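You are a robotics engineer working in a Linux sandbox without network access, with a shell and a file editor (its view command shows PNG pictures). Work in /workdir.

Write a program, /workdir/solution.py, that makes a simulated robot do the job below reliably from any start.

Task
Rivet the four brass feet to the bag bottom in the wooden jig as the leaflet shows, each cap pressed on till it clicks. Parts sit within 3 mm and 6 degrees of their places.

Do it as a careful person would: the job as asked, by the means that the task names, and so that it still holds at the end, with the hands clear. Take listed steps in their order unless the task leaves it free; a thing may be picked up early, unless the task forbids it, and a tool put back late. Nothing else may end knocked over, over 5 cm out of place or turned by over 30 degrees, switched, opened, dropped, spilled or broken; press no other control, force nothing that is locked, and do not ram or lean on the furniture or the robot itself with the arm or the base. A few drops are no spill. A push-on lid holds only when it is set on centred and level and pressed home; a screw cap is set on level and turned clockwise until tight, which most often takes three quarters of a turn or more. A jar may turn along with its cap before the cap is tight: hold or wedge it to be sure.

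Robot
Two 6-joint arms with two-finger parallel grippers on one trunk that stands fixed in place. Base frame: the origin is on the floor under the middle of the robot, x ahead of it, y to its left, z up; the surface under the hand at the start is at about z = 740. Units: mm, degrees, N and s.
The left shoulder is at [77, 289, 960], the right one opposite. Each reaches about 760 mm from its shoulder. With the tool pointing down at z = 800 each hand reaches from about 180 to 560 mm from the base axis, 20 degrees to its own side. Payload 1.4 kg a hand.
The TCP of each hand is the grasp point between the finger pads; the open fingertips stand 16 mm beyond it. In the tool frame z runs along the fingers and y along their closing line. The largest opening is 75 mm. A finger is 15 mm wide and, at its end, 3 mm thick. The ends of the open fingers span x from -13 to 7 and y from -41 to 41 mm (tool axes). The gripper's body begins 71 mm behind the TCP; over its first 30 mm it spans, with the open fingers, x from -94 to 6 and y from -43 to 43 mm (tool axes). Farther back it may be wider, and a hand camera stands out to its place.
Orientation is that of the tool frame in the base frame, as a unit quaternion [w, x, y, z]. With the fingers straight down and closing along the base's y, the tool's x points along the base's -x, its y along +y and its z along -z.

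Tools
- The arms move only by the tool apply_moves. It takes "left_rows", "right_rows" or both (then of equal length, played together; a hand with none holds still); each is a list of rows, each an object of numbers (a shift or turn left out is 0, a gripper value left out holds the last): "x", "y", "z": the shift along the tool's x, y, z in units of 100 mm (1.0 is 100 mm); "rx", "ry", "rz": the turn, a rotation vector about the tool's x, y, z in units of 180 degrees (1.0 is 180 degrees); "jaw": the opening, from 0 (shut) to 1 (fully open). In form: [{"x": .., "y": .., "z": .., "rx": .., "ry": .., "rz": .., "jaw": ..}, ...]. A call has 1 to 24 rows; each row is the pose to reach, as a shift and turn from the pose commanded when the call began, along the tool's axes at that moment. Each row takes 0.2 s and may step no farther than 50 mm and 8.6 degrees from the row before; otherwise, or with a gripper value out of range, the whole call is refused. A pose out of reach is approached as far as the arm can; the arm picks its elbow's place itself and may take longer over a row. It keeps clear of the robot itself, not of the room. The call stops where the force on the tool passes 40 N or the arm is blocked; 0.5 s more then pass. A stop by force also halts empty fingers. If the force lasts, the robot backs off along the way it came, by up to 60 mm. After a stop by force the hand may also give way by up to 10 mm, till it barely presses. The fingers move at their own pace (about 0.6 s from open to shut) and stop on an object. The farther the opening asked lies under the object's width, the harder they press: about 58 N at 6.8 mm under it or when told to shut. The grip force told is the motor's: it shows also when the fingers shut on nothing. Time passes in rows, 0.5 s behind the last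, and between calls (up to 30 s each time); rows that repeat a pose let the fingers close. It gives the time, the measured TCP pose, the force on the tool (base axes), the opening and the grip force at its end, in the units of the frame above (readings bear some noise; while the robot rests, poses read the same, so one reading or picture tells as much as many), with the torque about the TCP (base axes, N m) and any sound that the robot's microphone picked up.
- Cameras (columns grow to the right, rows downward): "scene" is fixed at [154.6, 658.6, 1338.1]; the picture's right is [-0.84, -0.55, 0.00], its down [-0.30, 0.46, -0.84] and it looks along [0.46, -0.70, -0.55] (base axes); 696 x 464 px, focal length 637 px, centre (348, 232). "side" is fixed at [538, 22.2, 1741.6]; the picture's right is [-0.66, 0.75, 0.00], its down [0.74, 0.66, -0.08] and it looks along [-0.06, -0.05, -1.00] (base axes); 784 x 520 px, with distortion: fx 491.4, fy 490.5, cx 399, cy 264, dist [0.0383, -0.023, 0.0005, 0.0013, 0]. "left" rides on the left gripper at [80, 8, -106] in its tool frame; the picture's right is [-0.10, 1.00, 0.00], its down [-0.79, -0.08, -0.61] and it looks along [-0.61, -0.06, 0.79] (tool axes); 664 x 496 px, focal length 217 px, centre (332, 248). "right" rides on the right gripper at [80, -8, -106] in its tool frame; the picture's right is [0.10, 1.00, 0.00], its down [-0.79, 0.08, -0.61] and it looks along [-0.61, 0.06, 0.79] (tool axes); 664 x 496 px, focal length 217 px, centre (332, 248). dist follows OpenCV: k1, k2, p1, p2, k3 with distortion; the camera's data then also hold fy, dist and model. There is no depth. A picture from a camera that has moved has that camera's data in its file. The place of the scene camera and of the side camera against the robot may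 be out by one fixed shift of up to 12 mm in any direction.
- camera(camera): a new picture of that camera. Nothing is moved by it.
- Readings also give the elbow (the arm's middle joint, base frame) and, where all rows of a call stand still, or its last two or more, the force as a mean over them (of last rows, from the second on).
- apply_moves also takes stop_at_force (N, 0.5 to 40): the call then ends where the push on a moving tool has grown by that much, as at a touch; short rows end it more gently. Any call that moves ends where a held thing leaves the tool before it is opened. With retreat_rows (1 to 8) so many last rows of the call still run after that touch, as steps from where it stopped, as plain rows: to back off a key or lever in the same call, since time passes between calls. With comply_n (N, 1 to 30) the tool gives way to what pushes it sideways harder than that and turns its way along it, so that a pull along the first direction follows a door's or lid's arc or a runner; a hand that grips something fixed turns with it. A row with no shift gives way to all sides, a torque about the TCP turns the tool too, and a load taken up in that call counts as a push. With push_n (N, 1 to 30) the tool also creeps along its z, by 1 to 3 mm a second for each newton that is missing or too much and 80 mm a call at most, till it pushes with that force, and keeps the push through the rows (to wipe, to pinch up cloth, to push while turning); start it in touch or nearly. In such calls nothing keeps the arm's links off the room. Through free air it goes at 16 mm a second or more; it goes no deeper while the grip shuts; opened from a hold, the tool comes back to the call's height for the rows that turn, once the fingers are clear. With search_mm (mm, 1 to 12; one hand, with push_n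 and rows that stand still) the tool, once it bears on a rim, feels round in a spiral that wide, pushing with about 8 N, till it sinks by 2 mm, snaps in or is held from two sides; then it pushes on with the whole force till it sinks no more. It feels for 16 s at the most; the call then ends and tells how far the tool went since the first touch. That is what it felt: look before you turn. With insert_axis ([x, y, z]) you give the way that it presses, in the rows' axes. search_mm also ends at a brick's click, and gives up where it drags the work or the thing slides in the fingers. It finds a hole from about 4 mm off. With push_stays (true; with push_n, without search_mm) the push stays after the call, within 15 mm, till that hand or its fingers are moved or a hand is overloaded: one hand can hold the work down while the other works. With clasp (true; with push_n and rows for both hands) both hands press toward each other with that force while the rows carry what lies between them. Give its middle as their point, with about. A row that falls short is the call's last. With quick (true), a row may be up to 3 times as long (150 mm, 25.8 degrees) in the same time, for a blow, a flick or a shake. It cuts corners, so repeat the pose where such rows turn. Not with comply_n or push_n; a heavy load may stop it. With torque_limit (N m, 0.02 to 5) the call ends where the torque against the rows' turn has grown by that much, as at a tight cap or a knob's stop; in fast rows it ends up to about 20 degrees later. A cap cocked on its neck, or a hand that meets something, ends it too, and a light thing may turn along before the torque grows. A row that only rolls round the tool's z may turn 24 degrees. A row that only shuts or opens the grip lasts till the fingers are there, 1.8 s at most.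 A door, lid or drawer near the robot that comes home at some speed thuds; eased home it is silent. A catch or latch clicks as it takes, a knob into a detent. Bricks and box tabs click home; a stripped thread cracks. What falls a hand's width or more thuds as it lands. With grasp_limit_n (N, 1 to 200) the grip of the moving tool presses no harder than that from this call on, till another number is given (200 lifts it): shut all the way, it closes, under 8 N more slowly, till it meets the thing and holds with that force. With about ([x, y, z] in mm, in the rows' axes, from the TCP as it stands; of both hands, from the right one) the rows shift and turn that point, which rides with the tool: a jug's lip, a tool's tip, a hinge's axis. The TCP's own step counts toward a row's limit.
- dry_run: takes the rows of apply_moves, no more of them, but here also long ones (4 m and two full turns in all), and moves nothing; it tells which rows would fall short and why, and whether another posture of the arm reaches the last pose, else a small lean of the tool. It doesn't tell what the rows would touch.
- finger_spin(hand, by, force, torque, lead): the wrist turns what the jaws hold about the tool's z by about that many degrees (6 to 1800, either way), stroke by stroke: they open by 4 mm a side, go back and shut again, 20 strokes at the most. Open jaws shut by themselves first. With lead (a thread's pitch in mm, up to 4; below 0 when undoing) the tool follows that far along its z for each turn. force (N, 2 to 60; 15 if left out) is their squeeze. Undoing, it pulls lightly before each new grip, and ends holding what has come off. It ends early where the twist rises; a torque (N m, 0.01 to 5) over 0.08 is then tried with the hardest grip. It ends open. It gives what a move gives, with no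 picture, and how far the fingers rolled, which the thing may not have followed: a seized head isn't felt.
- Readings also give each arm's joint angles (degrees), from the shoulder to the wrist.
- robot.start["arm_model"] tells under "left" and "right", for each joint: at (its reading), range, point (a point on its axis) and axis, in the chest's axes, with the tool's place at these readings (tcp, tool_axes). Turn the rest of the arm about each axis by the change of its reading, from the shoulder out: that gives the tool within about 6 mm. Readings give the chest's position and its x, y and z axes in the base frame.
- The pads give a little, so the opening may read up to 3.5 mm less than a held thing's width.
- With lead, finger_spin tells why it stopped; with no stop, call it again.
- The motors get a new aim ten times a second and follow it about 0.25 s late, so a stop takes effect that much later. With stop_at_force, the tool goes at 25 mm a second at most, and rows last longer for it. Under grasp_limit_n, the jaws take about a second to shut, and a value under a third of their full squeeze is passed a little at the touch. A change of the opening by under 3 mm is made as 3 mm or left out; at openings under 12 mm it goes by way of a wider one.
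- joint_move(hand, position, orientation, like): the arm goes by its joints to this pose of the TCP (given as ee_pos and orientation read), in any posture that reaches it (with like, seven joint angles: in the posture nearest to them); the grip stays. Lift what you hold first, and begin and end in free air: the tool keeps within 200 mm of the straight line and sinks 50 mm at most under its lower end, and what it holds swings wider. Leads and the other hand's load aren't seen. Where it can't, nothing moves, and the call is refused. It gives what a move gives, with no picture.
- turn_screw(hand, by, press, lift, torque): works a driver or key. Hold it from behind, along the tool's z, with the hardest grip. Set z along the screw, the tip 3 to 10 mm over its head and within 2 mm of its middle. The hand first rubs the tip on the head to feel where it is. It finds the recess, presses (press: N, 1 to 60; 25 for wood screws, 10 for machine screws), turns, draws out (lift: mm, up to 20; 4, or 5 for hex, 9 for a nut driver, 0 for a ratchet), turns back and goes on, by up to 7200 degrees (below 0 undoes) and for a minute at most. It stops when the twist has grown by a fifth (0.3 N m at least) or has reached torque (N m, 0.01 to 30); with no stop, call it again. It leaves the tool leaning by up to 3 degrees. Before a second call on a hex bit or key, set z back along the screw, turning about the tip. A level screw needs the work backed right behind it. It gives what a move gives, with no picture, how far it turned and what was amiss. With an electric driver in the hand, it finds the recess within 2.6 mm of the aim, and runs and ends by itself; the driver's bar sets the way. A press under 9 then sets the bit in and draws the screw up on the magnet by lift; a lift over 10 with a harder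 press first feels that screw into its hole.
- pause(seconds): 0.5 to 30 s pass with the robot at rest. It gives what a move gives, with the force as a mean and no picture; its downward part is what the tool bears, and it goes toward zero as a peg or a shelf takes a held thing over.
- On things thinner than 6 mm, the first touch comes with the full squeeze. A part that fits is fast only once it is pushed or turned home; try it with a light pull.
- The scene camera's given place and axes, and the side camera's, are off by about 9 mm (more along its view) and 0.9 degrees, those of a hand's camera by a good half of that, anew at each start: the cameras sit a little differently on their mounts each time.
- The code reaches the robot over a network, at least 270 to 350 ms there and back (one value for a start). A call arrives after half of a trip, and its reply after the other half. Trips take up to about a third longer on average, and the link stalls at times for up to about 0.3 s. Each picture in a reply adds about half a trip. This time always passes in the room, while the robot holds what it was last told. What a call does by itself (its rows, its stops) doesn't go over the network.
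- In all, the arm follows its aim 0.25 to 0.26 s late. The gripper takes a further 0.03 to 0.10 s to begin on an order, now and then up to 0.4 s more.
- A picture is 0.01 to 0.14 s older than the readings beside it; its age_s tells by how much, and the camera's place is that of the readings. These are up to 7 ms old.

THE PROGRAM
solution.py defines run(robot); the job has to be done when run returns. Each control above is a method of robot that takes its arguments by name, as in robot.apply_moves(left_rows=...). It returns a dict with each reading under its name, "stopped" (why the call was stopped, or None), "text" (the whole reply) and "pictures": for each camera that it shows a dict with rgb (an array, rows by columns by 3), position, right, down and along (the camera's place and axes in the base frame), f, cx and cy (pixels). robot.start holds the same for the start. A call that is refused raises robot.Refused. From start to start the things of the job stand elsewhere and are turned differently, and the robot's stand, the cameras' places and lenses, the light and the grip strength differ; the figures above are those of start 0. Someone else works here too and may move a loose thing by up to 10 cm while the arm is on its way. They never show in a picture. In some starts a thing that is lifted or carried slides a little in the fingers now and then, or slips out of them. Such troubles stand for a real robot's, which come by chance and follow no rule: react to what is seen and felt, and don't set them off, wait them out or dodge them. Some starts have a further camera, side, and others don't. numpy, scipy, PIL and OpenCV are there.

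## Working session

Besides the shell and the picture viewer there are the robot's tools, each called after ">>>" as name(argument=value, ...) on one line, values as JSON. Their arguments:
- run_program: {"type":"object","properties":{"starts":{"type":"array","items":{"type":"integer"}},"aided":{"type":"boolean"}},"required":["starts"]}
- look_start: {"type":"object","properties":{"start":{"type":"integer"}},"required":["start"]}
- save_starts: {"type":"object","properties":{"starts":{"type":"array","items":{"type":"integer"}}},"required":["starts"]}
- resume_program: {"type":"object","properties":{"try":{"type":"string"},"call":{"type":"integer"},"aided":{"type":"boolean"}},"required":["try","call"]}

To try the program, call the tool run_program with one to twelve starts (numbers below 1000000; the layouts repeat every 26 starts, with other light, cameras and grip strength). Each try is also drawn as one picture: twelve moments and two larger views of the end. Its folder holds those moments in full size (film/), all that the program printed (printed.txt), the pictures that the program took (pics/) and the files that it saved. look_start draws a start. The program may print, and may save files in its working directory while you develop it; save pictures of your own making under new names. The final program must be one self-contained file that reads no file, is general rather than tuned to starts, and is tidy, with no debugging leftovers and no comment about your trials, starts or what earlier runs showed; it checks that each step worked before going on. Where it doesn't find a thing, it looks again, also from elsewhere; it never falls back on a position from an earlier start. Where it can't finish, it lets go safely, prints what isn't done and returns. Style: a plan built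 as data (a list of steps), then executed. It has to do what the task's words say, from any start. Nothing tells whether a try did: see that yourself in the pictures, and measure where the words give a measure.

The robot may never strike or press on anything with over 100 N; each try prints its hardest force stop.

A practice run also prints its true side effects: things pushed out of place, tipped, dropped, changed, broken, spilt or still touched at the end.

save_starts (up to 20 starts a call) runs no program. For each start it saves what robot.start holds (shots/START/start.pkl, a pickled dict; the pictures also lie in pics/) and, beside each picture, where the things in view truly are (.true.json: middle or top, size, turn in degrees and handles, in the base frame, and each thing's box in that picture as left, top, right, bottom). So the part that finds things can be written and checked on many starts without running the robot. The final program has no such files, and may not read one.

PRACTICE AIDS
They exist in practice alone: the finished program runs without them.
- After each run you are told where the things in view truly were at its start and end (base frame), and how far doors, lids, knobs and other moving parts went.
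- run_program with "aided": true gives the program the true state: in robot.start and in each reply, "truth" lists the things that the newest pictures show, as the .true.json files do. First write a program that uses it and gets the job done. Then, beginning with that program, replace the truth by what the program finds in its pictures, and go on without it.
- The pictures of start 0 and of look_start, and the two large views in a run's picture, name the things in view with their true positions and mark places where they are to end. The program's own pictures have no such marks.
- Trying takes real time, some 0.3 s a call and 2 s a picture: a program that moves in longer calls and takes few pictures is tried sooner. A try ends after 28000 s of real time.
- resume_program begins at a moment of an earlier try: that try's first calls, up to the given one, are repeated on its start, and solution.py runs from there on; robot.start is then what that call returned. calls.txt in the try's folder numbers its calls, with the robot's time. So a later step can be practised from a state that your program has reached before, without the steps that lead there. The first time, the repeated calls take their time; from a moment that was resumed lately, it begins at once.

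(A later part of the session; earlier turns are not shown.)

>>> run_program(starts=[115,116,117,119,120,121,122,123,124,125,126,127], aided=false)

```text
start 115: the program ran to its end; ended at 639 s after 364 calls; force stops 0; side effects: none; picture: runs/047_start115/film.png
truly, at the start (base frame, mm): red bottom panel middle [555.0, 39.0, 755.0], turned -87.0 degrees; bottom stiffener middle [642.0, 44.0, 756.0], turned -87.0 degrees; brass bag foot middle [502.0, 248.0, 754.0], turned 172.0 degrees; brass bag foot middle [485.0, 175.0, 754.0], turned -180.0 degrees; brass bag foot middle [372.0, 71.0, 754.0], turned 91.0 degrees; brass bag foot middle [649.0, 228.0, 754.0], turned -90.0 degrees; rivet cap middle [629.0, -209.0, 746.0], turned 106.0 degrees; rivet cap middle [484.0, -105.0, 746.0], turned -101.0 degrees; rivet cap middle [497.0, -181.0, 746.0], turned 119.0 degrees; rivet cap middle [382.0, 15.0, 746.0], turned 31.0 degrees; cord lock spring middle [460.0, 443.0, 755.0], turned -90.0 degrees; black cord lock plunger middle [460.0, 387.0, 763.0], turned -90.0 degrees; cord lock spring middle [520.0, 443.0, 755.0], turned -90.0 degrees; teal cord lock plunger middle [520.0, 387.0, 763.0], turned -90.0 degrees; spring block middle [520.0, 415.0, 746.0], turned -90.0 degrees; cord lock spring middle [580.0, 443.0, 755.0], turned -90.0 degrees
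truly, at the end (base frame, mm): red bottom panel middle [461.0, 31.0, 765.0], turned -90.0 degrees; bottom stiffener middle [460.0, 31.0, 769.0], turned -90.0 degrees; brass bag foot middle [445.0, -44.0, 764.0], turned 125.0 degrees; brass bag foot middle [477.0, 105.0, 764.0], turned 165.0 degrees; brass bag foot middle [475.0, -45.0, 764.0], turned 75.0 degrees; brass bag foot middle [445.0, 105.0, 764.0], turned -120.0 degrees; rivet cap middle [445.0, 105.0, 777.0], turned 136.0 degrees; rivet cap middle [445.0, -44.0, 777.0], turned -146.0 degrees; rivet cap middle [477.0, 106.0, 778.0], turned 149.0 degrees; rivet cap middle [476.0, -45.0, 778.0], turned 16.0 degrees; black cord lock plunger middle [460.0, 387.0, 763.0], turned -90.0 degrees; teal cord lock plunger middle [520.0, 387.0, 763.0], turned -90.0 degrees; cord lock spring middle [460.0, 443.0, 755.0], turned -90.0 degrees; spring block middle [520.0, 415.0, 746.0], turned -90.0 degrees; panel rest middle [599.0, 42.0, 747.0], turned -87.0 degrees; red cord lock plunger middle [580.0, 387.0, 763.0], turned -90.0 degrees
All four feet are riveted.
calls 364 cpu 58

start 116: the program ran to its end; ended at 711 s after 381 calls; force stops 0; side effects: none; picture: runs/047_start116/film.png
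truly, at the start (base frame, mm): red bottom panel middle [606.0, -120.0, 755.0], turned -96.0 degrees; bottom stiffener middle [692.0, -128.0, 756.0], turned -96.0 degrees; brass bag foot middle [575.0, -273.0, 754.0], turned 49.0 degrees; brass bag foot middle [579.0, 176.0, 754.0], turned -79.0 degrees; brass bag foot middle [689.0, 74.0, 754.0], turned -19.0 degrees; brass bag foot middle [432.0, 15.0, 754.0], turned 29.0 degrees; rivet cap middle [399.0, -101.0, 746.0], turned -18.0 degrees; rivet cap middle [421.0, -394.0, 746.0], turned 86.0 degrees; rivet cap middle [401.0, -171.0, 746.0], turned 73.0 degrees; rivet cap middle [351.0, -332.0, 746.0], turned 91.0 degrees; black cord lock plunger middle [510.0, 237.0, 763.0], turned -90.0 degrees; panel rest middle [651.0, -124.0, 747.0], turned -96.0 degrees; cord lock spring middle [510.0, 293.0, 755.0], turned -90.0 degrees; teal cord lock plunger middle [570.0, 237.0, 763.0], turned -90.0 degrees; spring block middle [570.0, 265.0, 746.0], turned -90.0 degrees; cord lock spring middle [570.0, 293.0, 755.0], turned -90.0 degrees
truly, at the end (base frame, mm): red bottom panel middle [510.0, -119.0, 765.0], turned -90.0 degrees; bottom stiffener middle [509.0, -119.0, 769.0], turned -90.0 degrees; brass bag foot middle [526.0, -45.0, 764.0], turned 81.0 degrees; brass bag foot middle [494.0, -195.0, 764.0], turned -137.0 degrees; brass bag foot middle [494.0, -45.0, 764.0], turned -61.0 degrees; brass bag foot middle [526.0, -195.0, 764.0], turned 1.0 degrees; rivet cap middle [494.0, -45.0, 778.0], turned -15.0 degrees; rivet cap middle [526.0, -45.0, 778.0], turned 134.0 degrees; rivet cap middle [494.0, -195.0, 778.0], turned 61.0 degrees; rivet cap middle [526.0, -195.0, 777.0], turned 112.0 degrees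; black cord lock plunger middle [510.0, 237.0, 763.0], turned -90.0 degrees; cord lock spring middle [510.0, 293.0, 755.0], turned -90.0 degrees; teal cord lock plunger middle [570.0, 237.0, 763.0], turned -90.0 degrees; spring block middle [570.0, 265.0, 746.0], turned -90.0 degrees; cord lock spring middle [570.0, 293.0, 755.0], turned -90.0 degrees; red cord lock plunger middle [630.0, 237.0, 763.0], turned -90.0 degrees
All four feet are riveted.
calls 381 cpu 72

start 117: the program ran to its end; ended at 572 s after 313 calls; force stops 0; side effects: none; picture: runs/047_start117/film.png
truly, at the start (base frame, mm): red bottom panel middle [553.0, -132.0, 755.0], turned -92.0 degrees; bottom stiffener middle [639.0, -135.0, 756.0], turned -92.0 degrees; brass bag foot middle [380.0, -52.0, 754.0], turned 69.0 degrees; brass bag foot middle [491.0, 99.0, 754.0], turned -55.0 degrees; brass bag foot middle [500.0, 179.0, 754.0], turned 21.0 degrees; brass bag foot middle [431.0, 72.0, 754.0], turned -128.0 degrees; rivet cap middle [268.0, -41.0, 746.0], turned -16.0 degrees; rivet cap middle [365.0, -190.0, 746.0], turned 51.0 degrees; rivet cap middle [622.0, -260.0, 746.0], turned 162.0 degrees; rivet cap middle [313.0, -121.0, 746.0], turned -116.0 degrees; cord lock spring middle [460.0, 343.0, 755.0], turned -90.0 degrees; black cord lock plunger middle [460.0, 287.0, 763.0], turned -90.0 degrees; cord lock spring middle [520.0, 343.0, 755.0], turned -90.0 degrees; panel rest middle [597.0, -133.0, 747.0], turned -92.0 degrees; teal cord lock plunger middle [520.0, 287.0, 763.0], turned -90.0 degrees; spring block middle [520.0, 315.0, 746.0], turned -90.0 degrees
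truly, at the end (base frame, mm): red bottom panel middle [459.0, -69.0, 765.0], turned 90.0 degrees; bottom stiffener middle [460.0, -69.0, 769.0], turned 90.0 degrees; brass bag foot middle [475.0, -145.0, 764.0], turned 39.0 degrees; brass bag foot middle [444.0, -145.0, 764.0], turned -71.0 degrees; brass bag foot middle [444.0, 5.0, 764.0], turned 8.0 degrees; brass bag foot middle [475.0, 5.0, 764.0], turned -128.0 degrees; rivet cap middle [444.0, -145.0, 778.0], turned -46.0 degrees; rivet cap middle [475.0, 5.0, 777.0], turned 81.0 degrees; rivet cap middle [444.0, 5.0, 778.0], turned -167.0 degrees; rivet cap middle [476.0, -145.0, 778.0], turned -130.0 degrees; black cord lock plunger middle [460.0, 287.0, 763.0], turned -90.0 degrees; cord lock spring middle [460.0, 343.0, 755.0], turned -90.0 degrees; teal cord lock plunger middle [520.0, 287.0, 763.0], turned -90.0 degrees; spring block middle [520.0, 315.0, 746.0], turned -90.0 degrees; cord lock spring middle [520.0, 343.0, 755.0], turned -90.0 degrees; red cord lock plunger middle [580.0, 287.0, 763.0], turned -90.0 degrees
All four feet are riveted.
calls 313 cpu 50

start 119: the program ran to its end; ended at 622 s after 336 calls; force stops 0; side effects: none; picture: runs/047_start119/film.png
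truly, at the start (base frame, mm): red bottom panel middle [578.0, 79.0, 755.0], turned -93.0 degrees; bottom stiffener middle [665.0, 75.0, 756.0], turned -93.0 degrees; brass bag foot middle [595.0, 311.0, 754.0], turned 19.0 degrees; brass bag foot middle [302.0, 149.0, 754.0], turned 153.0 degrees; brass bag foot middle [559.0, 224.0, 754.0], turned 154.0 degrees; brass bag foot middle [592.0, 264.0, 754.0], turned -170.0 degrees; rivet cap middle [358.0, 4.0, 746.0], turned -29.0 degrees; rivet cap middle [319.0, 77.0, 746.0], turned 24.0 degrees; rivet cap middle [445.0, -246.0, 746.0], turned 90.0 degrees; rivet cap middle [377.0, 82.0, 746.0], turned 38.0 degrees; black cord lock plunger middle [460.0, 437.0, 763.0], turned -90.0 degrees; cord lock spring middle [460.0, 493.0, 755.0], turned -90.0 degrees; teal cord lock plunger middle [520.0, 437.0, 763.0], turned -90.0 degrees; cord lock spring middle [520.0, 493.0, 755.0], turned -90.0 degrees; spring block middle [520.0, 465.0, 746.0], turned -90.0 degrees; red cord lock plunger middle [580.0, 437.0, 763.0], turned -90.0 degrees
truly, at the end (base frame, mm): red bottom panel middle [461.0, 80.0, 765.0], turned -90.0 degrees; bottom stiffener middle [459.0, 80.0, 769.0], turned -90.0 degrees; brass bag foot middle [444.0, 155.0, 764.0], turned 7.0 degrees; brass bag foot middle [476.0, 5.0, 764.0], turned 159.0 degrees; brass bag foot middle [476.0, 155.0, 764.0], turned 146.0 degrees; brass bag foot middle [444.0, 5.0, 764.0], turned 149.0 degrees; rivet cap middle [444.0, 4.0, 778.0], turned -40.0 degrees; rivet cap middle [476.0, 156.0, 778.0], turned 44.0 degrees; rivet cap middle [476.0, 5.0, 777.0], turned 124.0 degrees; rivet cap middle [444.0, 155.0, 778.0], turned 42.0 degrees; black cord lock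 plunger middle [460.0, 437.0, 763.0], turned -90.0 degrees; teal cord lock plunger middle [520.0, 437.0, 763.0], turned -90.0 degrees; panel rest middle [621.0, 80.0, 747.0], turned -93.0 degrees; cord lock spring middle [460.0, 493.0, 755.0], turned -90.0 degrees; spring block middle [520.0, 465.0, 746.0], turned -90.0 degrees; red cord lock plunger middle [580.0, 437.0, 763.0], turned -90.0 degrees
All four feet are riveted.
calls 336 cpu 61

start 120: the program ran to its end; ended at 588 s after 320 calls; force stops 0; side effects: none; picture: runs/047_start120/film.png
truly, at the start (base frame, mm): red bottom panel middle [574.0, -32.0, 755.0], turned -87.0 degrees; bottom stiffener middle [661.0, -28.0, 756.0], turned -87.0 degrees; brass bag foot middle [500.0, 135.0, 754.0], turned 20.0 degrees; brass bag foot middle [367.0, 16.0, 754.0], turned 135.0 degrees; brass bag foot middle [470.0, 199.0, 754.0], turned -101.0 degrees; brass bag foot middle [574.0, 237.0, 754.0], turned -8.0 degrees; rivet cap middle [478.0, -212.0, 746.0], turned -88.0 degrees; rivet cap middle [513.0, 79.0, 746.0], turned 119.0 degrees; rivet cap middle [621.0, -236.0, 746.0], turned -106.0 degrees; rivet cap middle [403.0, -180.0, 746.0], turned -56.0 degrees; cord lock spring middle [460.0, 393.0, 755.0], turned -90.0 degrees; black cord lock plunger middle [460.0, 337.0, 763.0], turned -90.0 degrees; cord lock spring middle [520.0, 393.0, 755.0], turned -90.0 degrees; spring block middle [520.0, 365.0, 746.0], turned -90.0 degrees; teal cord lock plunger middle [520.0, 337.0, 763.0], turned -90.0 degrees; cord lock spring middle [580.0, 393.0, 755.0], turned -90.0 degrees
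truly, at the end (base frame, mm): red bottom panel middle [460.0, -19.0, 765.0], turned -90.0 degrees; bottom stiffener middle [461.0, -20.0, 769.0], turned -90.0 degrees; brass bag foot middle [444.0, -95.0, 764.0], turned -8.0 degrees; brass bag foot middle [476.0, -94.0, 764.0], turned 115.0 degrees; brass bag foot middle [476.0, 56.0, 764.0], turned -111.0 degrees; brass bag foot middle [444.0, 56.0, 764.0], turned -38.0 degrees; rivet cap middle [444.0, -95.0, 778.0], turned -72.0 degrees; rivet cap middle [476.0, 56.0, 778.0], turned 90.0 degrees; rivet cap middle [444.0, 56.0, 778.0], turned -60.0 degrees; rivet cap middle [476.0, -95.0, 778.0], turned -41.0 degrees; black cord lock plunger middle [460.0, 337.0, 763.0], turned -90.0 degrees; cord lock spring middle [460.0, 393.0, 755.0], turned -90.0 degrees; teal cord lock plunger middle [520.0, 337.0, 763.0], turned -90.0 degrees; spring block middle [520.0, 365.0, 746.0], turned -90.0 degrees; cord lock spring middle [520.0, 393.0, 755.0], turned -90.0 degrees; red cord lock plunger middle [580.0, 337.0, 763.0], turned -90.0 degrees
All four feet are riveted.
calls 320 cpu 54

start 121: the program ran to its end; ended at 656 s after 376 calls; force stops 0; side effects: none; picture: runs/047_start121/film.png
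truly, at the start (base frame, mm): red bottom panel middle [610.0, -120.0, 755.0], turned -90.0 degrees; bottom stiffener middle [697.0, -120.0, 756.0], turned -90.0 degrees; brass bag foot middle [454.0, -267.0, 754.0], turned 16.0 degrees; brass bag foot middle [355.0, -22.0, 754.0], turned -141.0 degrees; brass bag foot middle [457.0, 54.0, 754.0], turned 173.0 degrees; brass bag foot middle [351.0, 95.0, 754.0], turned -171.0 degrees; rivet cap middle [388.0, -194.0, 746.0], turned 142.0 degrees; rivet cap middle [597.0, -421.0, 746.0], turned -148.0 degrees; rivet cap middle [719.0, -347.0, 746.0], turned -85.0 degrees; rivet cap middle [534.0, 27.0, 746.0], turned 1.0 degrees; cord lock spring middle [510.0, 293.0, 755.0], turned -90.0 degrees; black cord lock plunger middle [510.0, 237.0, 763.0], turned -90.0 degrees; cord lock spring middle [570.0, 293.0, 755.0], turned -90.0 degrees; teal cord lock plunger middle [570.0, 237.0, 763.0], turned -90.0 degrees; spring block middle [570.0, 265.0, 746.0], turned -90.0 degrees; panel rest middle [655.0, -120.0, 747.0], turned -90.0 degrees
truly, at the end (base frame, mm): red bottom panel middle [511.0, -120.0, 765.0], turned -90.0 degrees; bottom stiffener middle [510.0, -120.0, 769.0], turned -90.0 degrees; brass bag foot middle [527.0, -195.0, 764.0], turned 33.0 degrees; brass bag foot middle [527.0, -45.0, 764.0], turned -155.0 degrees; brass bag foot middle [494.0, -45.0, 764.0], turned 161.0 degrees; brass bag foot middle [494.0, -195.0, 764.0], turned 147.0 degrees; rivet cap middle [527.0, -195.0, 778.0], turned 145.0 degrees; rivet cap middle [527.0, -45.0, 777.0], turned -107.0 degrees; rivet cap middle [495.0, -44.0, 778.0], turned -52.0 degrees; rivet cap middle [495.0, -195.0, 778.0], turned -13.0 degrees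; black cord lock plunger middle [510.0, 237.0, 763.0], turned -90.0 degrees; cord lock spring middle [510.0, 293.0, 755.0], turned -90.0 degrees; teal cord lock plunger middle [570.0, 237.0, 763.0], turned -90.0 degrees; spring block middle [570.0, 265.0, 746.0], turned -90.0 degrees; cord lock spring middle [570.0, 293.0, 755.0], turned -90.0 degrees; red cord lock plunger middle [630.0, 237.0, 763.0], turned -90.0 degrees
All four feet are riveted.
calls 376 cpu 74

start 122: the program ran to its end; ended at 743 s after 375 calls; force stops 0; side effects: none; picture: runs/047_start122/film.png
truly, at the start (base frame, mm): red bottom panel middle [560.0, -20.0, 755.0], turned -90.0 degrees; bottom stiffener middle [647.0, -20.0, 756.0], turned -90.0 degrees; brass bag foot middle [494.0, 174.0, 754.0], turned -102.0 degrees; brass bag foot middle [540.0, 270.0, 754.0], turned 167.0 degrees; brass bag foot middle [395.0, 249.0, 754.0], turned -76.0 degrees; brass bag foot middle [562.0, 112.0, 754.0], turned -137.0 degrees; rivet cap middle [614.0, -166.0, 746.0], turned 100.0 degrees; rivet cap middle [380.0, -177.0, 746.0], turned 50.0 degrees; rivet cap middle [486.0, -253.0, 746.0], turned -28.0 degrees; rivet cap middle [359.0, -2.0, 746.0], turned 173.0 degrees; black cord lock plunger middle [460.0, 337.0, 763.0], turned -90.0 degrees; teal cord lock plunger middle [520.0, 337.0, 763.0], turned -90.0 degrees; cord lock spring middle [460.0, 393.0, 755.0], turned -90.0 degrees; panel rest middle [605.0, -20.0, 747.0], turned -90.0 degrees; spring block middle [520.0, 365.0, 746.0], turned -90.0 degrees; red cord lock plunger middle [580.0, 337.0, 763.0], turned -90.0 degrees
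truly, at the end (base frame, mm): red bottom panel middle [461.0, -19.0, 765.0], turned -90.0 degrees; bottom stiffener middle [460.0, -19.0, 769.0], turned -90.0 degrees; brass bag foot middle [476.0, -95.0, 764.0], turned -133.0 degrees; brass bag foot middle [445.0, -95.0, 764.0], turned 122.0 degrees; brass bag foot middle [476.0, 55.0, 764.0], turned -91.0 degrees; brass bag foot middle [444.0, 55.0, 764.0], turned -163.0 degrees; rivet cap middle [445.0, 56.0, 778.0], turned 128.0 degrees; rivet cap middle [476.0, 56.0, 778.0], turned 47.0 degrees; rivet cap middle [445.0, -95.0, 778.0], turned 1.0 degrees; rivet cap middle [476.0, -95.0, 777.0], turned 157.0 degrees; black cord lock plunger middle [460.0, 337.0, 763.0], turned -90.0 degrees; teal cord lock plunger middle [520.0, 337.0, 763.0], turned -90.0 degrees; spring block middle [520.0, 365.0, 746.0], turned -90.0 degrees; red cord lock plunger middle [580.0, 337.0, 763.0], turned -90.0 degrees; panel rest middle [606.0, -16.0, 747.0], turned -89.0 degrees
stand foot 4 in its pocket: the foot is not where it was
press cap 1 on till it clicks: the cap is not where it was
All four feet are riveted.
calls 375 cpu 120

start 123: the program ran to its end; ended at 641 s after 346 calls; force stops 0; side effects: none; picture: runs/047_start123/film.png
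truly, at the start (base frame, mm): red bottom panel middle [555.0, -34.0, 755.0], turned -92.0 degrees; bottom stiffener middle [642.0, -37.0, 756.0], turned -92.0 degrees; brass bag foot middle [542.0, 111.0, 754.0], turned -106.0 degrees; brass bag foot middle [301.0, 141.0, 754.0], turned 146.0 degrees; brass bag foot middle [628.0, 220.0, 754.0], turned -6.0 degrees; brass bag foot middle [582.0, 173.0, 754.0], turned 117.0 degrees; rivet cap middle [569.0, -207.0, 746.0], turned -2.0 degrees; rivet cap middle [581.0, -271.0, 746.0], turned -42.0 degrees; rivet cap middle [369.0, -44.0, 746.0], turned 103.0 degrees; rivet cap middle [519.0, -335.0, 746.0], turned 133.0 degrees; cord lock spring middle [460.0, 393.0, 755.0], turned -90.0 degrees; black cord lock plunger middle [460.0, 337.0, 763.0], turned -90.0 degrees; cord lock spring middle [520.0, 393.0, 755.0], turned -90.0 degrees; teal cord lock plunger middle [520.0, 337.0, 763.0], turned -90.0 degrees; spring block middle [520.0, 365.0, 746.0], turned -90.0 degrees; panel rest middle [600.0, -36.0, 747.0], turned -92.0 degrees
truly, at the end (base frame, mm): red bottom panel middle [459.0, -19.0, 765.0], turned -90.0 degrees; bottom stiffener middle [460.0, -19.0, 769.0], turned -90.0 degrees; brass bag foot middle [476.0, 56.0, 764.0], turned -117.0 degrees; brass bag foot middle [476.0, -95.0, 764.0], turned 121.0 degrees; brass bag foot middle [444.0, 55.0, 764.0], turned -32.0 degrees; brass bag foot middle [444.0, -95.0, 764.0], turned 92.0 degrees; rivet cap middle [443.0, -95.0, 778.0], turned 18.0 degrees; rivet cap middle [444.0, 55.0, 778.0], turned -7.0 degrees; rivet cap middle [476.0, -95.0, 778.0], turned 93.0 degrees; rivet cap middle [476.0, 56.0, 778.0], turned -177.0 degrees; black cord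 lock plunger middle [460.0, 337.0, 763.0], turned -90.0 degrees; teal cord lock plunger middle [520.0, 337.0, 763.0], turned -90.0 degrees; cord lock spring middle [460.0, 393.0, 755.0], turned -90.0 degrees; spring block middle [520.0, 365.0, 746.0], turned -90.0 degrees; cord lock spring middle [520.0, 393.0, 755.0], turned -90.0 degrees; red cord lock plunger middle [580.0, 337.0, 763.0], turned -90.0 degrees
lay the red panel on the feet: the red panel is not where it was
All four feet are riveted.
calls 346 cpu 70

start 124: the program ran to its end; ended at 659 s after 353 calls; force stops 0; side effects: none; picture: runs/047_start124/film.png
truly, at the start (base frame, mm): red bottom panel middle [557.0, -116.0, 755.0], turned -90.0 degrees; bottom stiffener middle [644.0, -116.0, 756.0], turned -90.0 degrees; brass bag foot middle [505.0, 39.0, 754.0], turned 29.0 degrees; brass bag foot middle [358.0, -171.0, 754.0], turned -86.0 degrees; brass bag foot middle [386.0, 47.0, 754.0], turned 86.0 degrees; brass bag foot middle [375.0, -213.0, 754.0], turned 76.0 degrees; rivet cap middle [301.0, -264.0, 746.0], turned -109.0 degrees; rivet cap middle [370.0, -124.0, 746.0], turned 96.0 degrees; rivet cap middle [543.0, -286.0, 746.0], turned 139.0 degrees; rivet cap middle [537.0, -329.0, 746.0], turned -108.0 degrees; black cord lock plunger middle [460.0, 237.0, 763.0], turned -90.0 degrees; teal cord lock plunger middle [520.0, 237.0, 763.0], turned -90.0 degrees; cord lock spring middle [460.0, 293.0, 755.0], turned -90.0 degrees; panel rest middle [602.0, -116.0, 747.0], turned -90.0 degrees; spring block middle [520.0, 265.0, 746.0], turned -90.0 degrees; cord lock spring middle [520.0, 293.0, 755.0], turned -90.0 degrees
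truly, at the end (base frame, mm): red bottom panel middle [460.0, -119.0, 765.0], turned 90.0 degrees; bottom stiffener middle [460.0, -120.0, 769.0], turned 90.0 degrees; brass bag foot middle [444.0, -44.0, 764.0], turned 9.0 degrees; brass bag foot middle [476.0, -195.0, 764.0], turned -89.0 degrees; brass bag foot middle [444.0, -194.0, 764.0], turned 53.0 degrees; brass bag foot middle [476.0, -45.0, 764.0], turned 77.0 degrees; rivet cap middle [476.0, -195.0, 778.0], turned -98.0 degrees; rivet cap middle [476.0, -45.0, 778.0], turned 93.0 degrees; rivet cap middle [444.0, -45.0, 778.0], turned 169.0 degrees; rivet cap middle [444.0, -194.0, 777.0], turned -97.0 degrees; black cord lock plunger middle [460.0, 237.0, 763.0], turned -90.0 degrees; cord lock spring middle [460.0, 293.0, 755.0], turned -90.0 degrees; teal cord lock plunger middle [520.0, 237.0, 763.0], turned -90.0 degrees; spring block middle [520.0, 265.0, 746.0], turned -90.0 degrees; cord lock spring middle [520.0, 293.0, 755.0], turned -90.0 degrees; red cord lock plunger middle [580.0, 237.0, 763.0], turned -90.0 degrees
stand foot 2 in its pocket: the foot is not where it was
All four feet are riveted.
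calls 353 cpu 81

start 125: the program ran to its end; ended at 626 s after 335 calls; force stops 0; side effects: none; picture: runs/047_start125/film.png
truly, at the start (base frame, mm): red bottom panel middle [560.0, -70.0, 755.0], turned -90.0 degrees; bottom stiffener middle [647.0, -70.0, 756.0], turned -90.0 degrees; brass bag foot middle [521.0, 127.0, 754.0], turned -107.0 degrees; brass bag foot middle [635.0, 143.0, 754.0], turned 164.0 degrees; brass bag foot middle [487.0, -214.0, 754.0], turned 0.0 degrees; brass bag foot middle [506.0, 67.0, 754.0], turned -15.0 degrees; rivet cap middle [338.0, -313.0, 746.0], turned -13.0 degrees; rivet cap middle [443.0, -308.0, 746.0], turned -37.0 degrees; rivet cap middle [343.0, -72.0, 746.0], turned 37.0 degrees; rivet cap middle [603.0, -390.0, 746.0], turned -74.0 degrees; cord lock spring middle [460.0, 343.0, 755.0], turned -90.0 degrees; black cord lock plunger middle [460.0, 287.0, 763.0], turned -90.0 degrees; cord lock spring middle [520.0, 343.0, 755.0], turned -90.0 degrees; teal cord lock plunger middle [520.0, 287.0, 763.0], turned -90.0 degrees; spring block middle [520.0, 315.0, 746.0], turned -90.0 degrees; cord lock spring middle [580.0, 343.0, 755.0], turned -90.0 degrees
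truly, at the end (base frame, mm): red bottom panel middle [460.0, -69.0, 765.0], turned 90.0 degrees; bottom stiffener middle [459.0, -69.0, 769.0], turned 90.0 degrees; brass bag foot middle [476.0, 5.0, 764.0], turned -110.0 degrees; brass bag foot middle [444.0, 6.0, 764.0], turned 128.0 degrees; brass bag foot middle [476.0, -145.0, 764.0], turned 11.0 degrees; brass bag foot middle [443.0, -145.0, 764.0], turned -34.0 degrees; rivet cap middle [476.0, -145.0, 777.0], turned 13.0 degrees; rivet cap middle [476.0, 5.0, 777.0], turned 5.0 degrees; rivet cap middle [443.0, -145.0, 778.0], turned 18.0 degrees; rivet cap middle [444.0, 6.0, 778.0], turned -17.0 degrees; black cord lock plunger middle [460.0, 287.0, 763.0], turned -90.0 degrees; cord lock spring middle [460.0, 343.0, 755.0], turned -90.0 degrees; teal cord lock plunger middle [520.0, 287.0, 763.0], turned -90.0 degrees; spring block middle [520.0, 315.0, 746.0], turned -90.0 degrees; cord lock spring middle [520.0, 343.0, 755.0], turned -90.0 degrees; red cord lock plunger middle [580.0, 287.0, 763.0], turned -90.0 degrees
All four feet are riveted.
calls 335 cpu 56

start 126: the program ran to its end; ended at 678 s after 363 calls; force stops 0; side effects: none; picture: runs/047_start126/film.png
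truly, at the start (base frame, mm): red bottom panel middle [561.0, -11.0, 755.0], turned -94.0 degrees; bottom stiffener middle [648.0, -18.0, 756.0], turned -94.0 degrees; brass bag foot middle [423.0, 167.0, 754.0], turned 98.0 degrees; brass bag foot middle [682.0, 163.0, 754.0], turned 1.0 degrees; brass bag foot middle [626.0, 270.0, 754.0], turned -165.0 degrees; brass bag foot middle [278.0, 102.0, 754.0], turned -66.0 degrees; rivet cap middle [535.0, -193.0, 746.0], turned -174.0 degrees; rivet cap middle [357.0, -107.0, 746.0], turned 159.0 degrees; rivet cap middle [486.0, -351.0, 746.0], turned -98.0 degrees; rivet cap middle [673.0, -136.0, 746.0], turned 88.0 degrees; cord lock spring middle [460.0, 393.0, 755.0], turned -90.0 degrees; black cord lock plunger middle [460.0, 337.0, 763.0], turned -90.0 degrees; cord lock spring middle [520.0, 393.0, 755.0], turned -90.0 degrees; teal cord lock plunger middle [520.0, 337.0, 763.0], turned -90.0 degrees; spring block middle [520.0, 365.0, 746.0], turned -90.0 degrees; cord lock spring middle [580.0, 393.0, 755.0], turned -90.0 degrees
truly, at the end (base frame, mm): red bottom panel middle [459.0, -21.0, 765.0], turned -90.0 degrees; bottom stiffener middle [459.0, -20.0, 769.0], turned -90.0 degrees; brass bag foot middle [476.0, 55.0, 764.0], turned 81.0 degrees; brass bag foot middle [444.0, 55.0, 764.0], turned -15.0 degrees; brass bag foot middle [444.0, -95.0, 764.0], turned 150.0 degrees; brass bag foot middle [476.0, -95.0, 764.0], turned -100.0 degrees; rivet cap middle [444.0, -96.0, 778.0], turned -159.0 degrees; rivet cap middle [476.0, -96.0, 778.0], turned 159.0 degrees; rivet cap middle [476.0, 55.0, 777.0], turned -37.0 degrees; rivet cap middle [444.0, 55.0, 777.0], turned 119.0 degrees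; black cord lock plunger middle [460.0, 337.0, 763.0], turned -90.0 degrees; teal cord lock plunger middle [520.0, 337.0, 763.0], turned -90.0 degrees; cord lock spring middle [460.0, 393.0, 755.0], turned -90.0 degrees; spring block middle [520.0, 365.0, 746.0], turned -90.0 degrees; cord lock spring middle [520.0, 393.0, 755.0], turned -90.0 degrees; red cord lock plunger middle [580.0, 337.0, 763.0], turned -90.0 degrees
All four feet are riveted.
calls 363 cpu 60

start 127: the program ran to its end; ended at 679 s after 364 calls; force stops 0; side effects: none; picture: runs/047_start127/film.png
truly, at the start (base frame, mm): red bottom panel middle [606.0, -6.0, 755.0], turned -91.0 degrees; bottom stiffener middle [693.0, -7.0, 756.0], turned -91.0 degrees; brass bag foot middle [396.0, 224.0, 754.0], turned -84.0 degrees; brass bag foot middle [568.0, 139.0, 754.0], turned -126.0 degrees; brass bag foot middle [649.0, 198.0, 754.0], turned 68.0 degrees; brass bag foot middle [395.0, 26.0, 754.0], turned 143.0 degrees; rivet cap middle [575.0, -215.0, 746.0], turned 41.0 degrees; rivet cap middle [410.0, -141.0, 746.0], turned -136.0 degrees; rivet cap middle [550.0, -174.0, 746.0], turned 172.0 degrees; rivet cap middle [339.0, -173.0, 746.0], turned -138.0 degrees; black cord lock plunger middle [510.0, 337.0, 763.0], turned -90.0 degrees; teal cord lock plunger middle [570.0, 337.0, 763.0], turned -90.0 degrees; cord lock spring middle [510.0, 393.0, 755.0], turned -90.0 degrees; panel rest middle [651.0, -7.0, 747.0], turned -91.0 degrees; spring block middle [570.0, 365.0, 746.0], turned -90.0 degrees; cord lock spring middle [570.0, 393.0, 755.0], turned -90.0 degrees
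truly, at the end (base frame, mm): red bottom panel middle [510.0, -20.0, 765.0], turned -90.0 degrees; bottom stiffener middle [510.0, -20.0, 769.0], turned -90.0 degrees; brass bag foot middle [527.0, 55.0, 764.0], turned -100.0 degrees; brass bag foot middle [494.0, -96.0, 764.0], turned -155.0 degrees; brass bag foot middle [494.0, 55.0, 764.0], turned 40.0 degrees; brass bag foot middle [526.0, -95.0, 764.0], turned 130.0 degrees; rivet cap middle [494.0, 55.0, 777.0], turned 71.0 degrees; rivet cap middle [527.0, 55.0, 777.0], turned -121.0 degrees; rivet cap middle [494.0, -96.0, 778.0], turned -173.0 degrees; rivet cap middle [526.0, -95.0, 777.0], turned -139.0 degrees; black cord lock plunger middle [510.0, 337.0, 763.0], turned -90.0 degrees; cord lock spring middle [510.0, 393.0, 755.0], turned -90.0 degrees; teal cord lock plunger middle [570.0, 337.0, 763.0], turned -90.0 degrees; spring block middle [570.0, 365.0, 746.0], turned -90.0 degrees; cord lock spring middle [570.0, 393.0, 755.0], turned -90.0 degrees; red cord lock plunger middle [630.0, 337.0, 763.0], turned -90.0 degrees
All four feet are riveted.
calls 364 cpu 75
```

```bash
cd /workdir; ls; cat mk.sh; wc -l src/*.py; head -30 src/kin.py; grep -n "count" src/bench.py
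```

```text
__pycache__
cal1.pkl
cal1.py
cal2.pkl
cal2.py
cal3.py
cal4.pkl
cal4.py
cal5.py
caps.sh
common.py
dev.py
e1.py
e2.py
e3.py
e4.py
e5.py
ed.py
fing.pkl
fing.py
held.pkl
lay.py
ld.py
lg.sh
meas.py
mk.sh
mo.py
pics
reach.py
replay.py
res.sh
runs
rv.py
shots
sm.sh
solution.py
solution_fallback_026.py
src
src_044
st.py
start0
sv.py
t1.py
t10.pkl
t10.py
t10b.pkl
t11.py
t12.py
t13.py
t14.py
t15.py
t16.py
t17.py
t18.py
t19.py
t2.py
t20.py
t21.py
t22.py
t23.py
t24.py
t25.py
t26.py
t27.py
t28.py
t29.py
t3.pkl
t3.py
t30.py
t31.py
t32.py
t33.py
t34.py
t35.py
t36.py
t37.py
t38.py
t39.py
t4.py
t40.py
t41.py
t42.py
t43.py
t44.py
t45.py
t46.py
t47.py
t48.py
t49.py
t5.py
t50.py
t51.py
t52.py
t53.py
t54.py
t55.py
t56.py
t57.py
t58.py
t59.py
t6.py
t60.py
t61.py
t62.py
t63.py
t7.py
t70.py
t71.py
t72.py
t73.py
t74.py
t75.py
t76.py
t77.py
t78.py
t8.pkl
t8.py
t80.py
t81.py
t82.py
t83.py
t84.py
t85.py
t86.py
t9.py
v
#!/bin/bash
# usage: mk.sh extra modules...
cd /workdir; (for m in kin vis things gripper arm bench reach holds hands ${JOB-job} "$@"; do cat src/$m.py; echo; echo; done) | sed -e :a -e '/^\n*$/{$d;N;ba' -e '}' > solution.py; python -m py_compile solution.py && wc -l solution.py
   291 src/arm.py
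   319 src/bench.py
   108 src/devlog.py
    81 src/gripper.py
   228 src/hands.py
   198 src/holds.py
   352 src/job.py
    89 src/kin.py
    34 src/probe1.py
    31 src/probe2.py
    12 src/probe3.py
    15 src/probe4.py
    13 src/probe5.py
    33 src/probe6.py
    25 src/probe7.py
     3 src/probe8.py
    21 src/probe9.py
    84 src/reach.py
     1 src/resume.py
   358 src/things.py
   227 src/vis.py
  2523 total
import math
from collections import namedtuple

import cv2
import numpy as np
from scipy import ndimage
from scipy.spatial.transform import Rotation

UP = np.array([0.0, 0.0, 1.0])
SIDE = {"left": 1.0, "right": -1.0}
SHOULDER_Z, SHOULDER_OUT, UPPER_ARM, FOREARM, FOREARM_BEND, WRIST = 960.0, 20.0, 264.0, 252.23, 13.76, 74.0
WRIST_TO_TCP = np.array([44.0, 0.0, 166.3])
JOINT_LOW = np.array([-148.0, -88.0, 2.0, -88.0, 2.0, -118.0])
JOINT_HIGH = np.array([173.0, 118.0, 175.0, 88.0, 178.0, 118.0])


def unit(v):
    v = np.asarray(v, float)
    return v / np.linalg.norm(v)


def from_rotvec(v):
    return cv2.Rodrigues(np.radians(np.asarray(v, float)))[0]


def rotvec(R):
    return np.degrees(Rotation.from_matrix(R).as_rotvec())


def rot(axis, degrees):
45:    count, labels, stats, _ = cv2.connectedComponentsWithStats(mask)
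46:    return [MAP[labels == k] for k in range(1, count) if stats[k, cv2.CC_STAT_AREA] * CELL ** 2 > least_area]
71:    odd, brass, count = np.zeros((3,) + MAP.shape[:2], np.float32)
81:        count += weight
82:    odd, brass = (cv2.GaussianBlur(total / np.maximum(count, 1.0), (0, 0), 2.5) for total in (odd, brass))
120:        base, count = view.pose, [0]
125:            count[0] = len(edges)
133:        fits = [(*fit_edges(sights, covariance, (4, 3, 2, 2) if doubt < 3.0 else (5, 4, 4, 3, 3, 2, 2, 2)), count[0])]
141:            fits.append((*fit_edges(sights, covariance, (8, 6, 6, 4, 4, 3, 3, 2, 2, 2), start), count[0]))
147:        x, covariance, share, count = self.fit_camera(view, doubt, self.jig)
148:        if share < 0.8 or count < 40:
193:                plate.pose, share, count = find_flat(chosen, plate, plate.pose, [self.jig] + plates, reach, turn)
279:            pose, share, count = fit_thing(views, part, start, self.things, spread, (3, 2, 2))
280:            plainness = sum(evidence(view, part, self.things, pose) for view in views) + (share - 0.4) * count
281:            yield 0.5 * plainness / max(count, 100) - handicap, pose
310:            pose, share, count = max((fit_thing(views, plate, start, self.things, np.full(6, 5.0), reaches) for start in starts), key=lambda fit: fit[1])
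312:        return pose, share - 0.03, count
```

```bash
cd /workdir; ls runs | tail -30; ls runs/047_start122
```

```text
044_start60
044_start61
044_start64
044_start65
044_start66
045_start104
045_start105
045_start106
045_start107
045_start108
045_start109
045_start110
045_start111
045_start112
045_start113
045_start114
045_start118
046_start118
047_start115
047_start116
047_start117
047_start119
047_start120
047_start121
047_start122
047_start123
047_start124
047_start125
047_start126
047_start127
calls.txt
film
film.png
log.txt
o_003.jpg
o_005.jpg
o_007.jpg
o_009.jpg
o_011.jpg
o_013.jpg
o_015.jpg
o_017.jpg
o_019.jpg
o_022.jpg
o_024.jpg
o_026.jpg
o_028.jpg
o_030.jpg
o_032.jpg
o_034.jpg
o_036.jpg
o_039.jpg
o_041.jpg
o_044.jpg
o_046.jpg
o_048.jpg
o_050.jpg
o_054.jpg
o_058.jpg
o_060.jpg
o_062.jpg
o_064.jpg
o_067.jpg
o_069.jpg
o_071.jpg
o_073.jpg
o_076.jpg
o_080.jpg
o_082.jpg
o_084.jpg
o_086.jpg
o_089.jpg
o_091.jpg
o_093.jpg
o_095.jpg
o_101.jpg
o_105.jpg
o_107.jpg
o_109.jpg
o_111.jpg
o_114.jpg
o_116.jpg
o_123.jpg
o_125.jpg
o_127.jpg
o_129.jpg
o_131.jpg
o_133.jpg
o_137.jpg
o_139.jpg
o_141.jpg
o_143.jpg
o_147.jpg
o_151.jpg
o_153.jpg
o_156.jpg
o_158.jpg
o_161.jpg
o_163.jpg
o_166.jpg
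o_168.jpg
o_172.jpg
o_174.jpg
o_176.jpg
o_178.jpg
o_181.jpg
o_185.jpg
o_187.jpg
o_190.jpg
o_192.jpg
o_198.jpg
o_205.jpg
o_207.jpg
o_209.jpg
o_213.jpg
o_215.jpg
o_217.jpg
o_219.jpg
o_223.jpg
o_227.jpg
o_229.jpg
o_231.jpg
o_233.jpg
o_236.jpg
o_243.jpg
o_246.jpg
o_248.jpg
o_253.jpg
o_255.jpg
o_257.jpg
o_259.jpg
o_261.jpg
o_263.jpg
o_266.jpg
o_268.jpg
o_270.jpg
o_272.jpg
o_277.jpg
o_279.jpg
o_284.jpg
o_288.jpg
o_290.jpg
o_292.jpg
o_300.jpg
o_302.jpg
o_305.jpg
o_307.jpg
o_309.jpg
o_311.jpg
o_314.jpg
o_318.jpg
o_320.jpg
o_323.jpg
o_325.jpg
o_328.jpg
o_330.jpg
o_332.jpg
o_334.jpg
o_337.jpg
o_341.jpg
o_343.jpg
o_345.jpg
o_347.jpg
o_350.jpg
o_352.jpg
o_354.jpg
o_356.jpg
o_362.jpg
o_366.jpg
o_368.jpg
o_371.jpg
o_373.jpg
pics
printed.txt
solution.py
start.pkl
state_0.pkl
state_107.pkl
state_121.pkl
state_153.pkl
state_187.pkl
state_229.pkl
state_243.pkl
state_251.pkl
state_297.pkl
state_3.pkl
state_320.pkl
state_343.pkl
state_36.pkl
state_368.pkl
state_373.pkl
state_60.pkl
state_82.pkl
views.pkl
wrench.pkl
```

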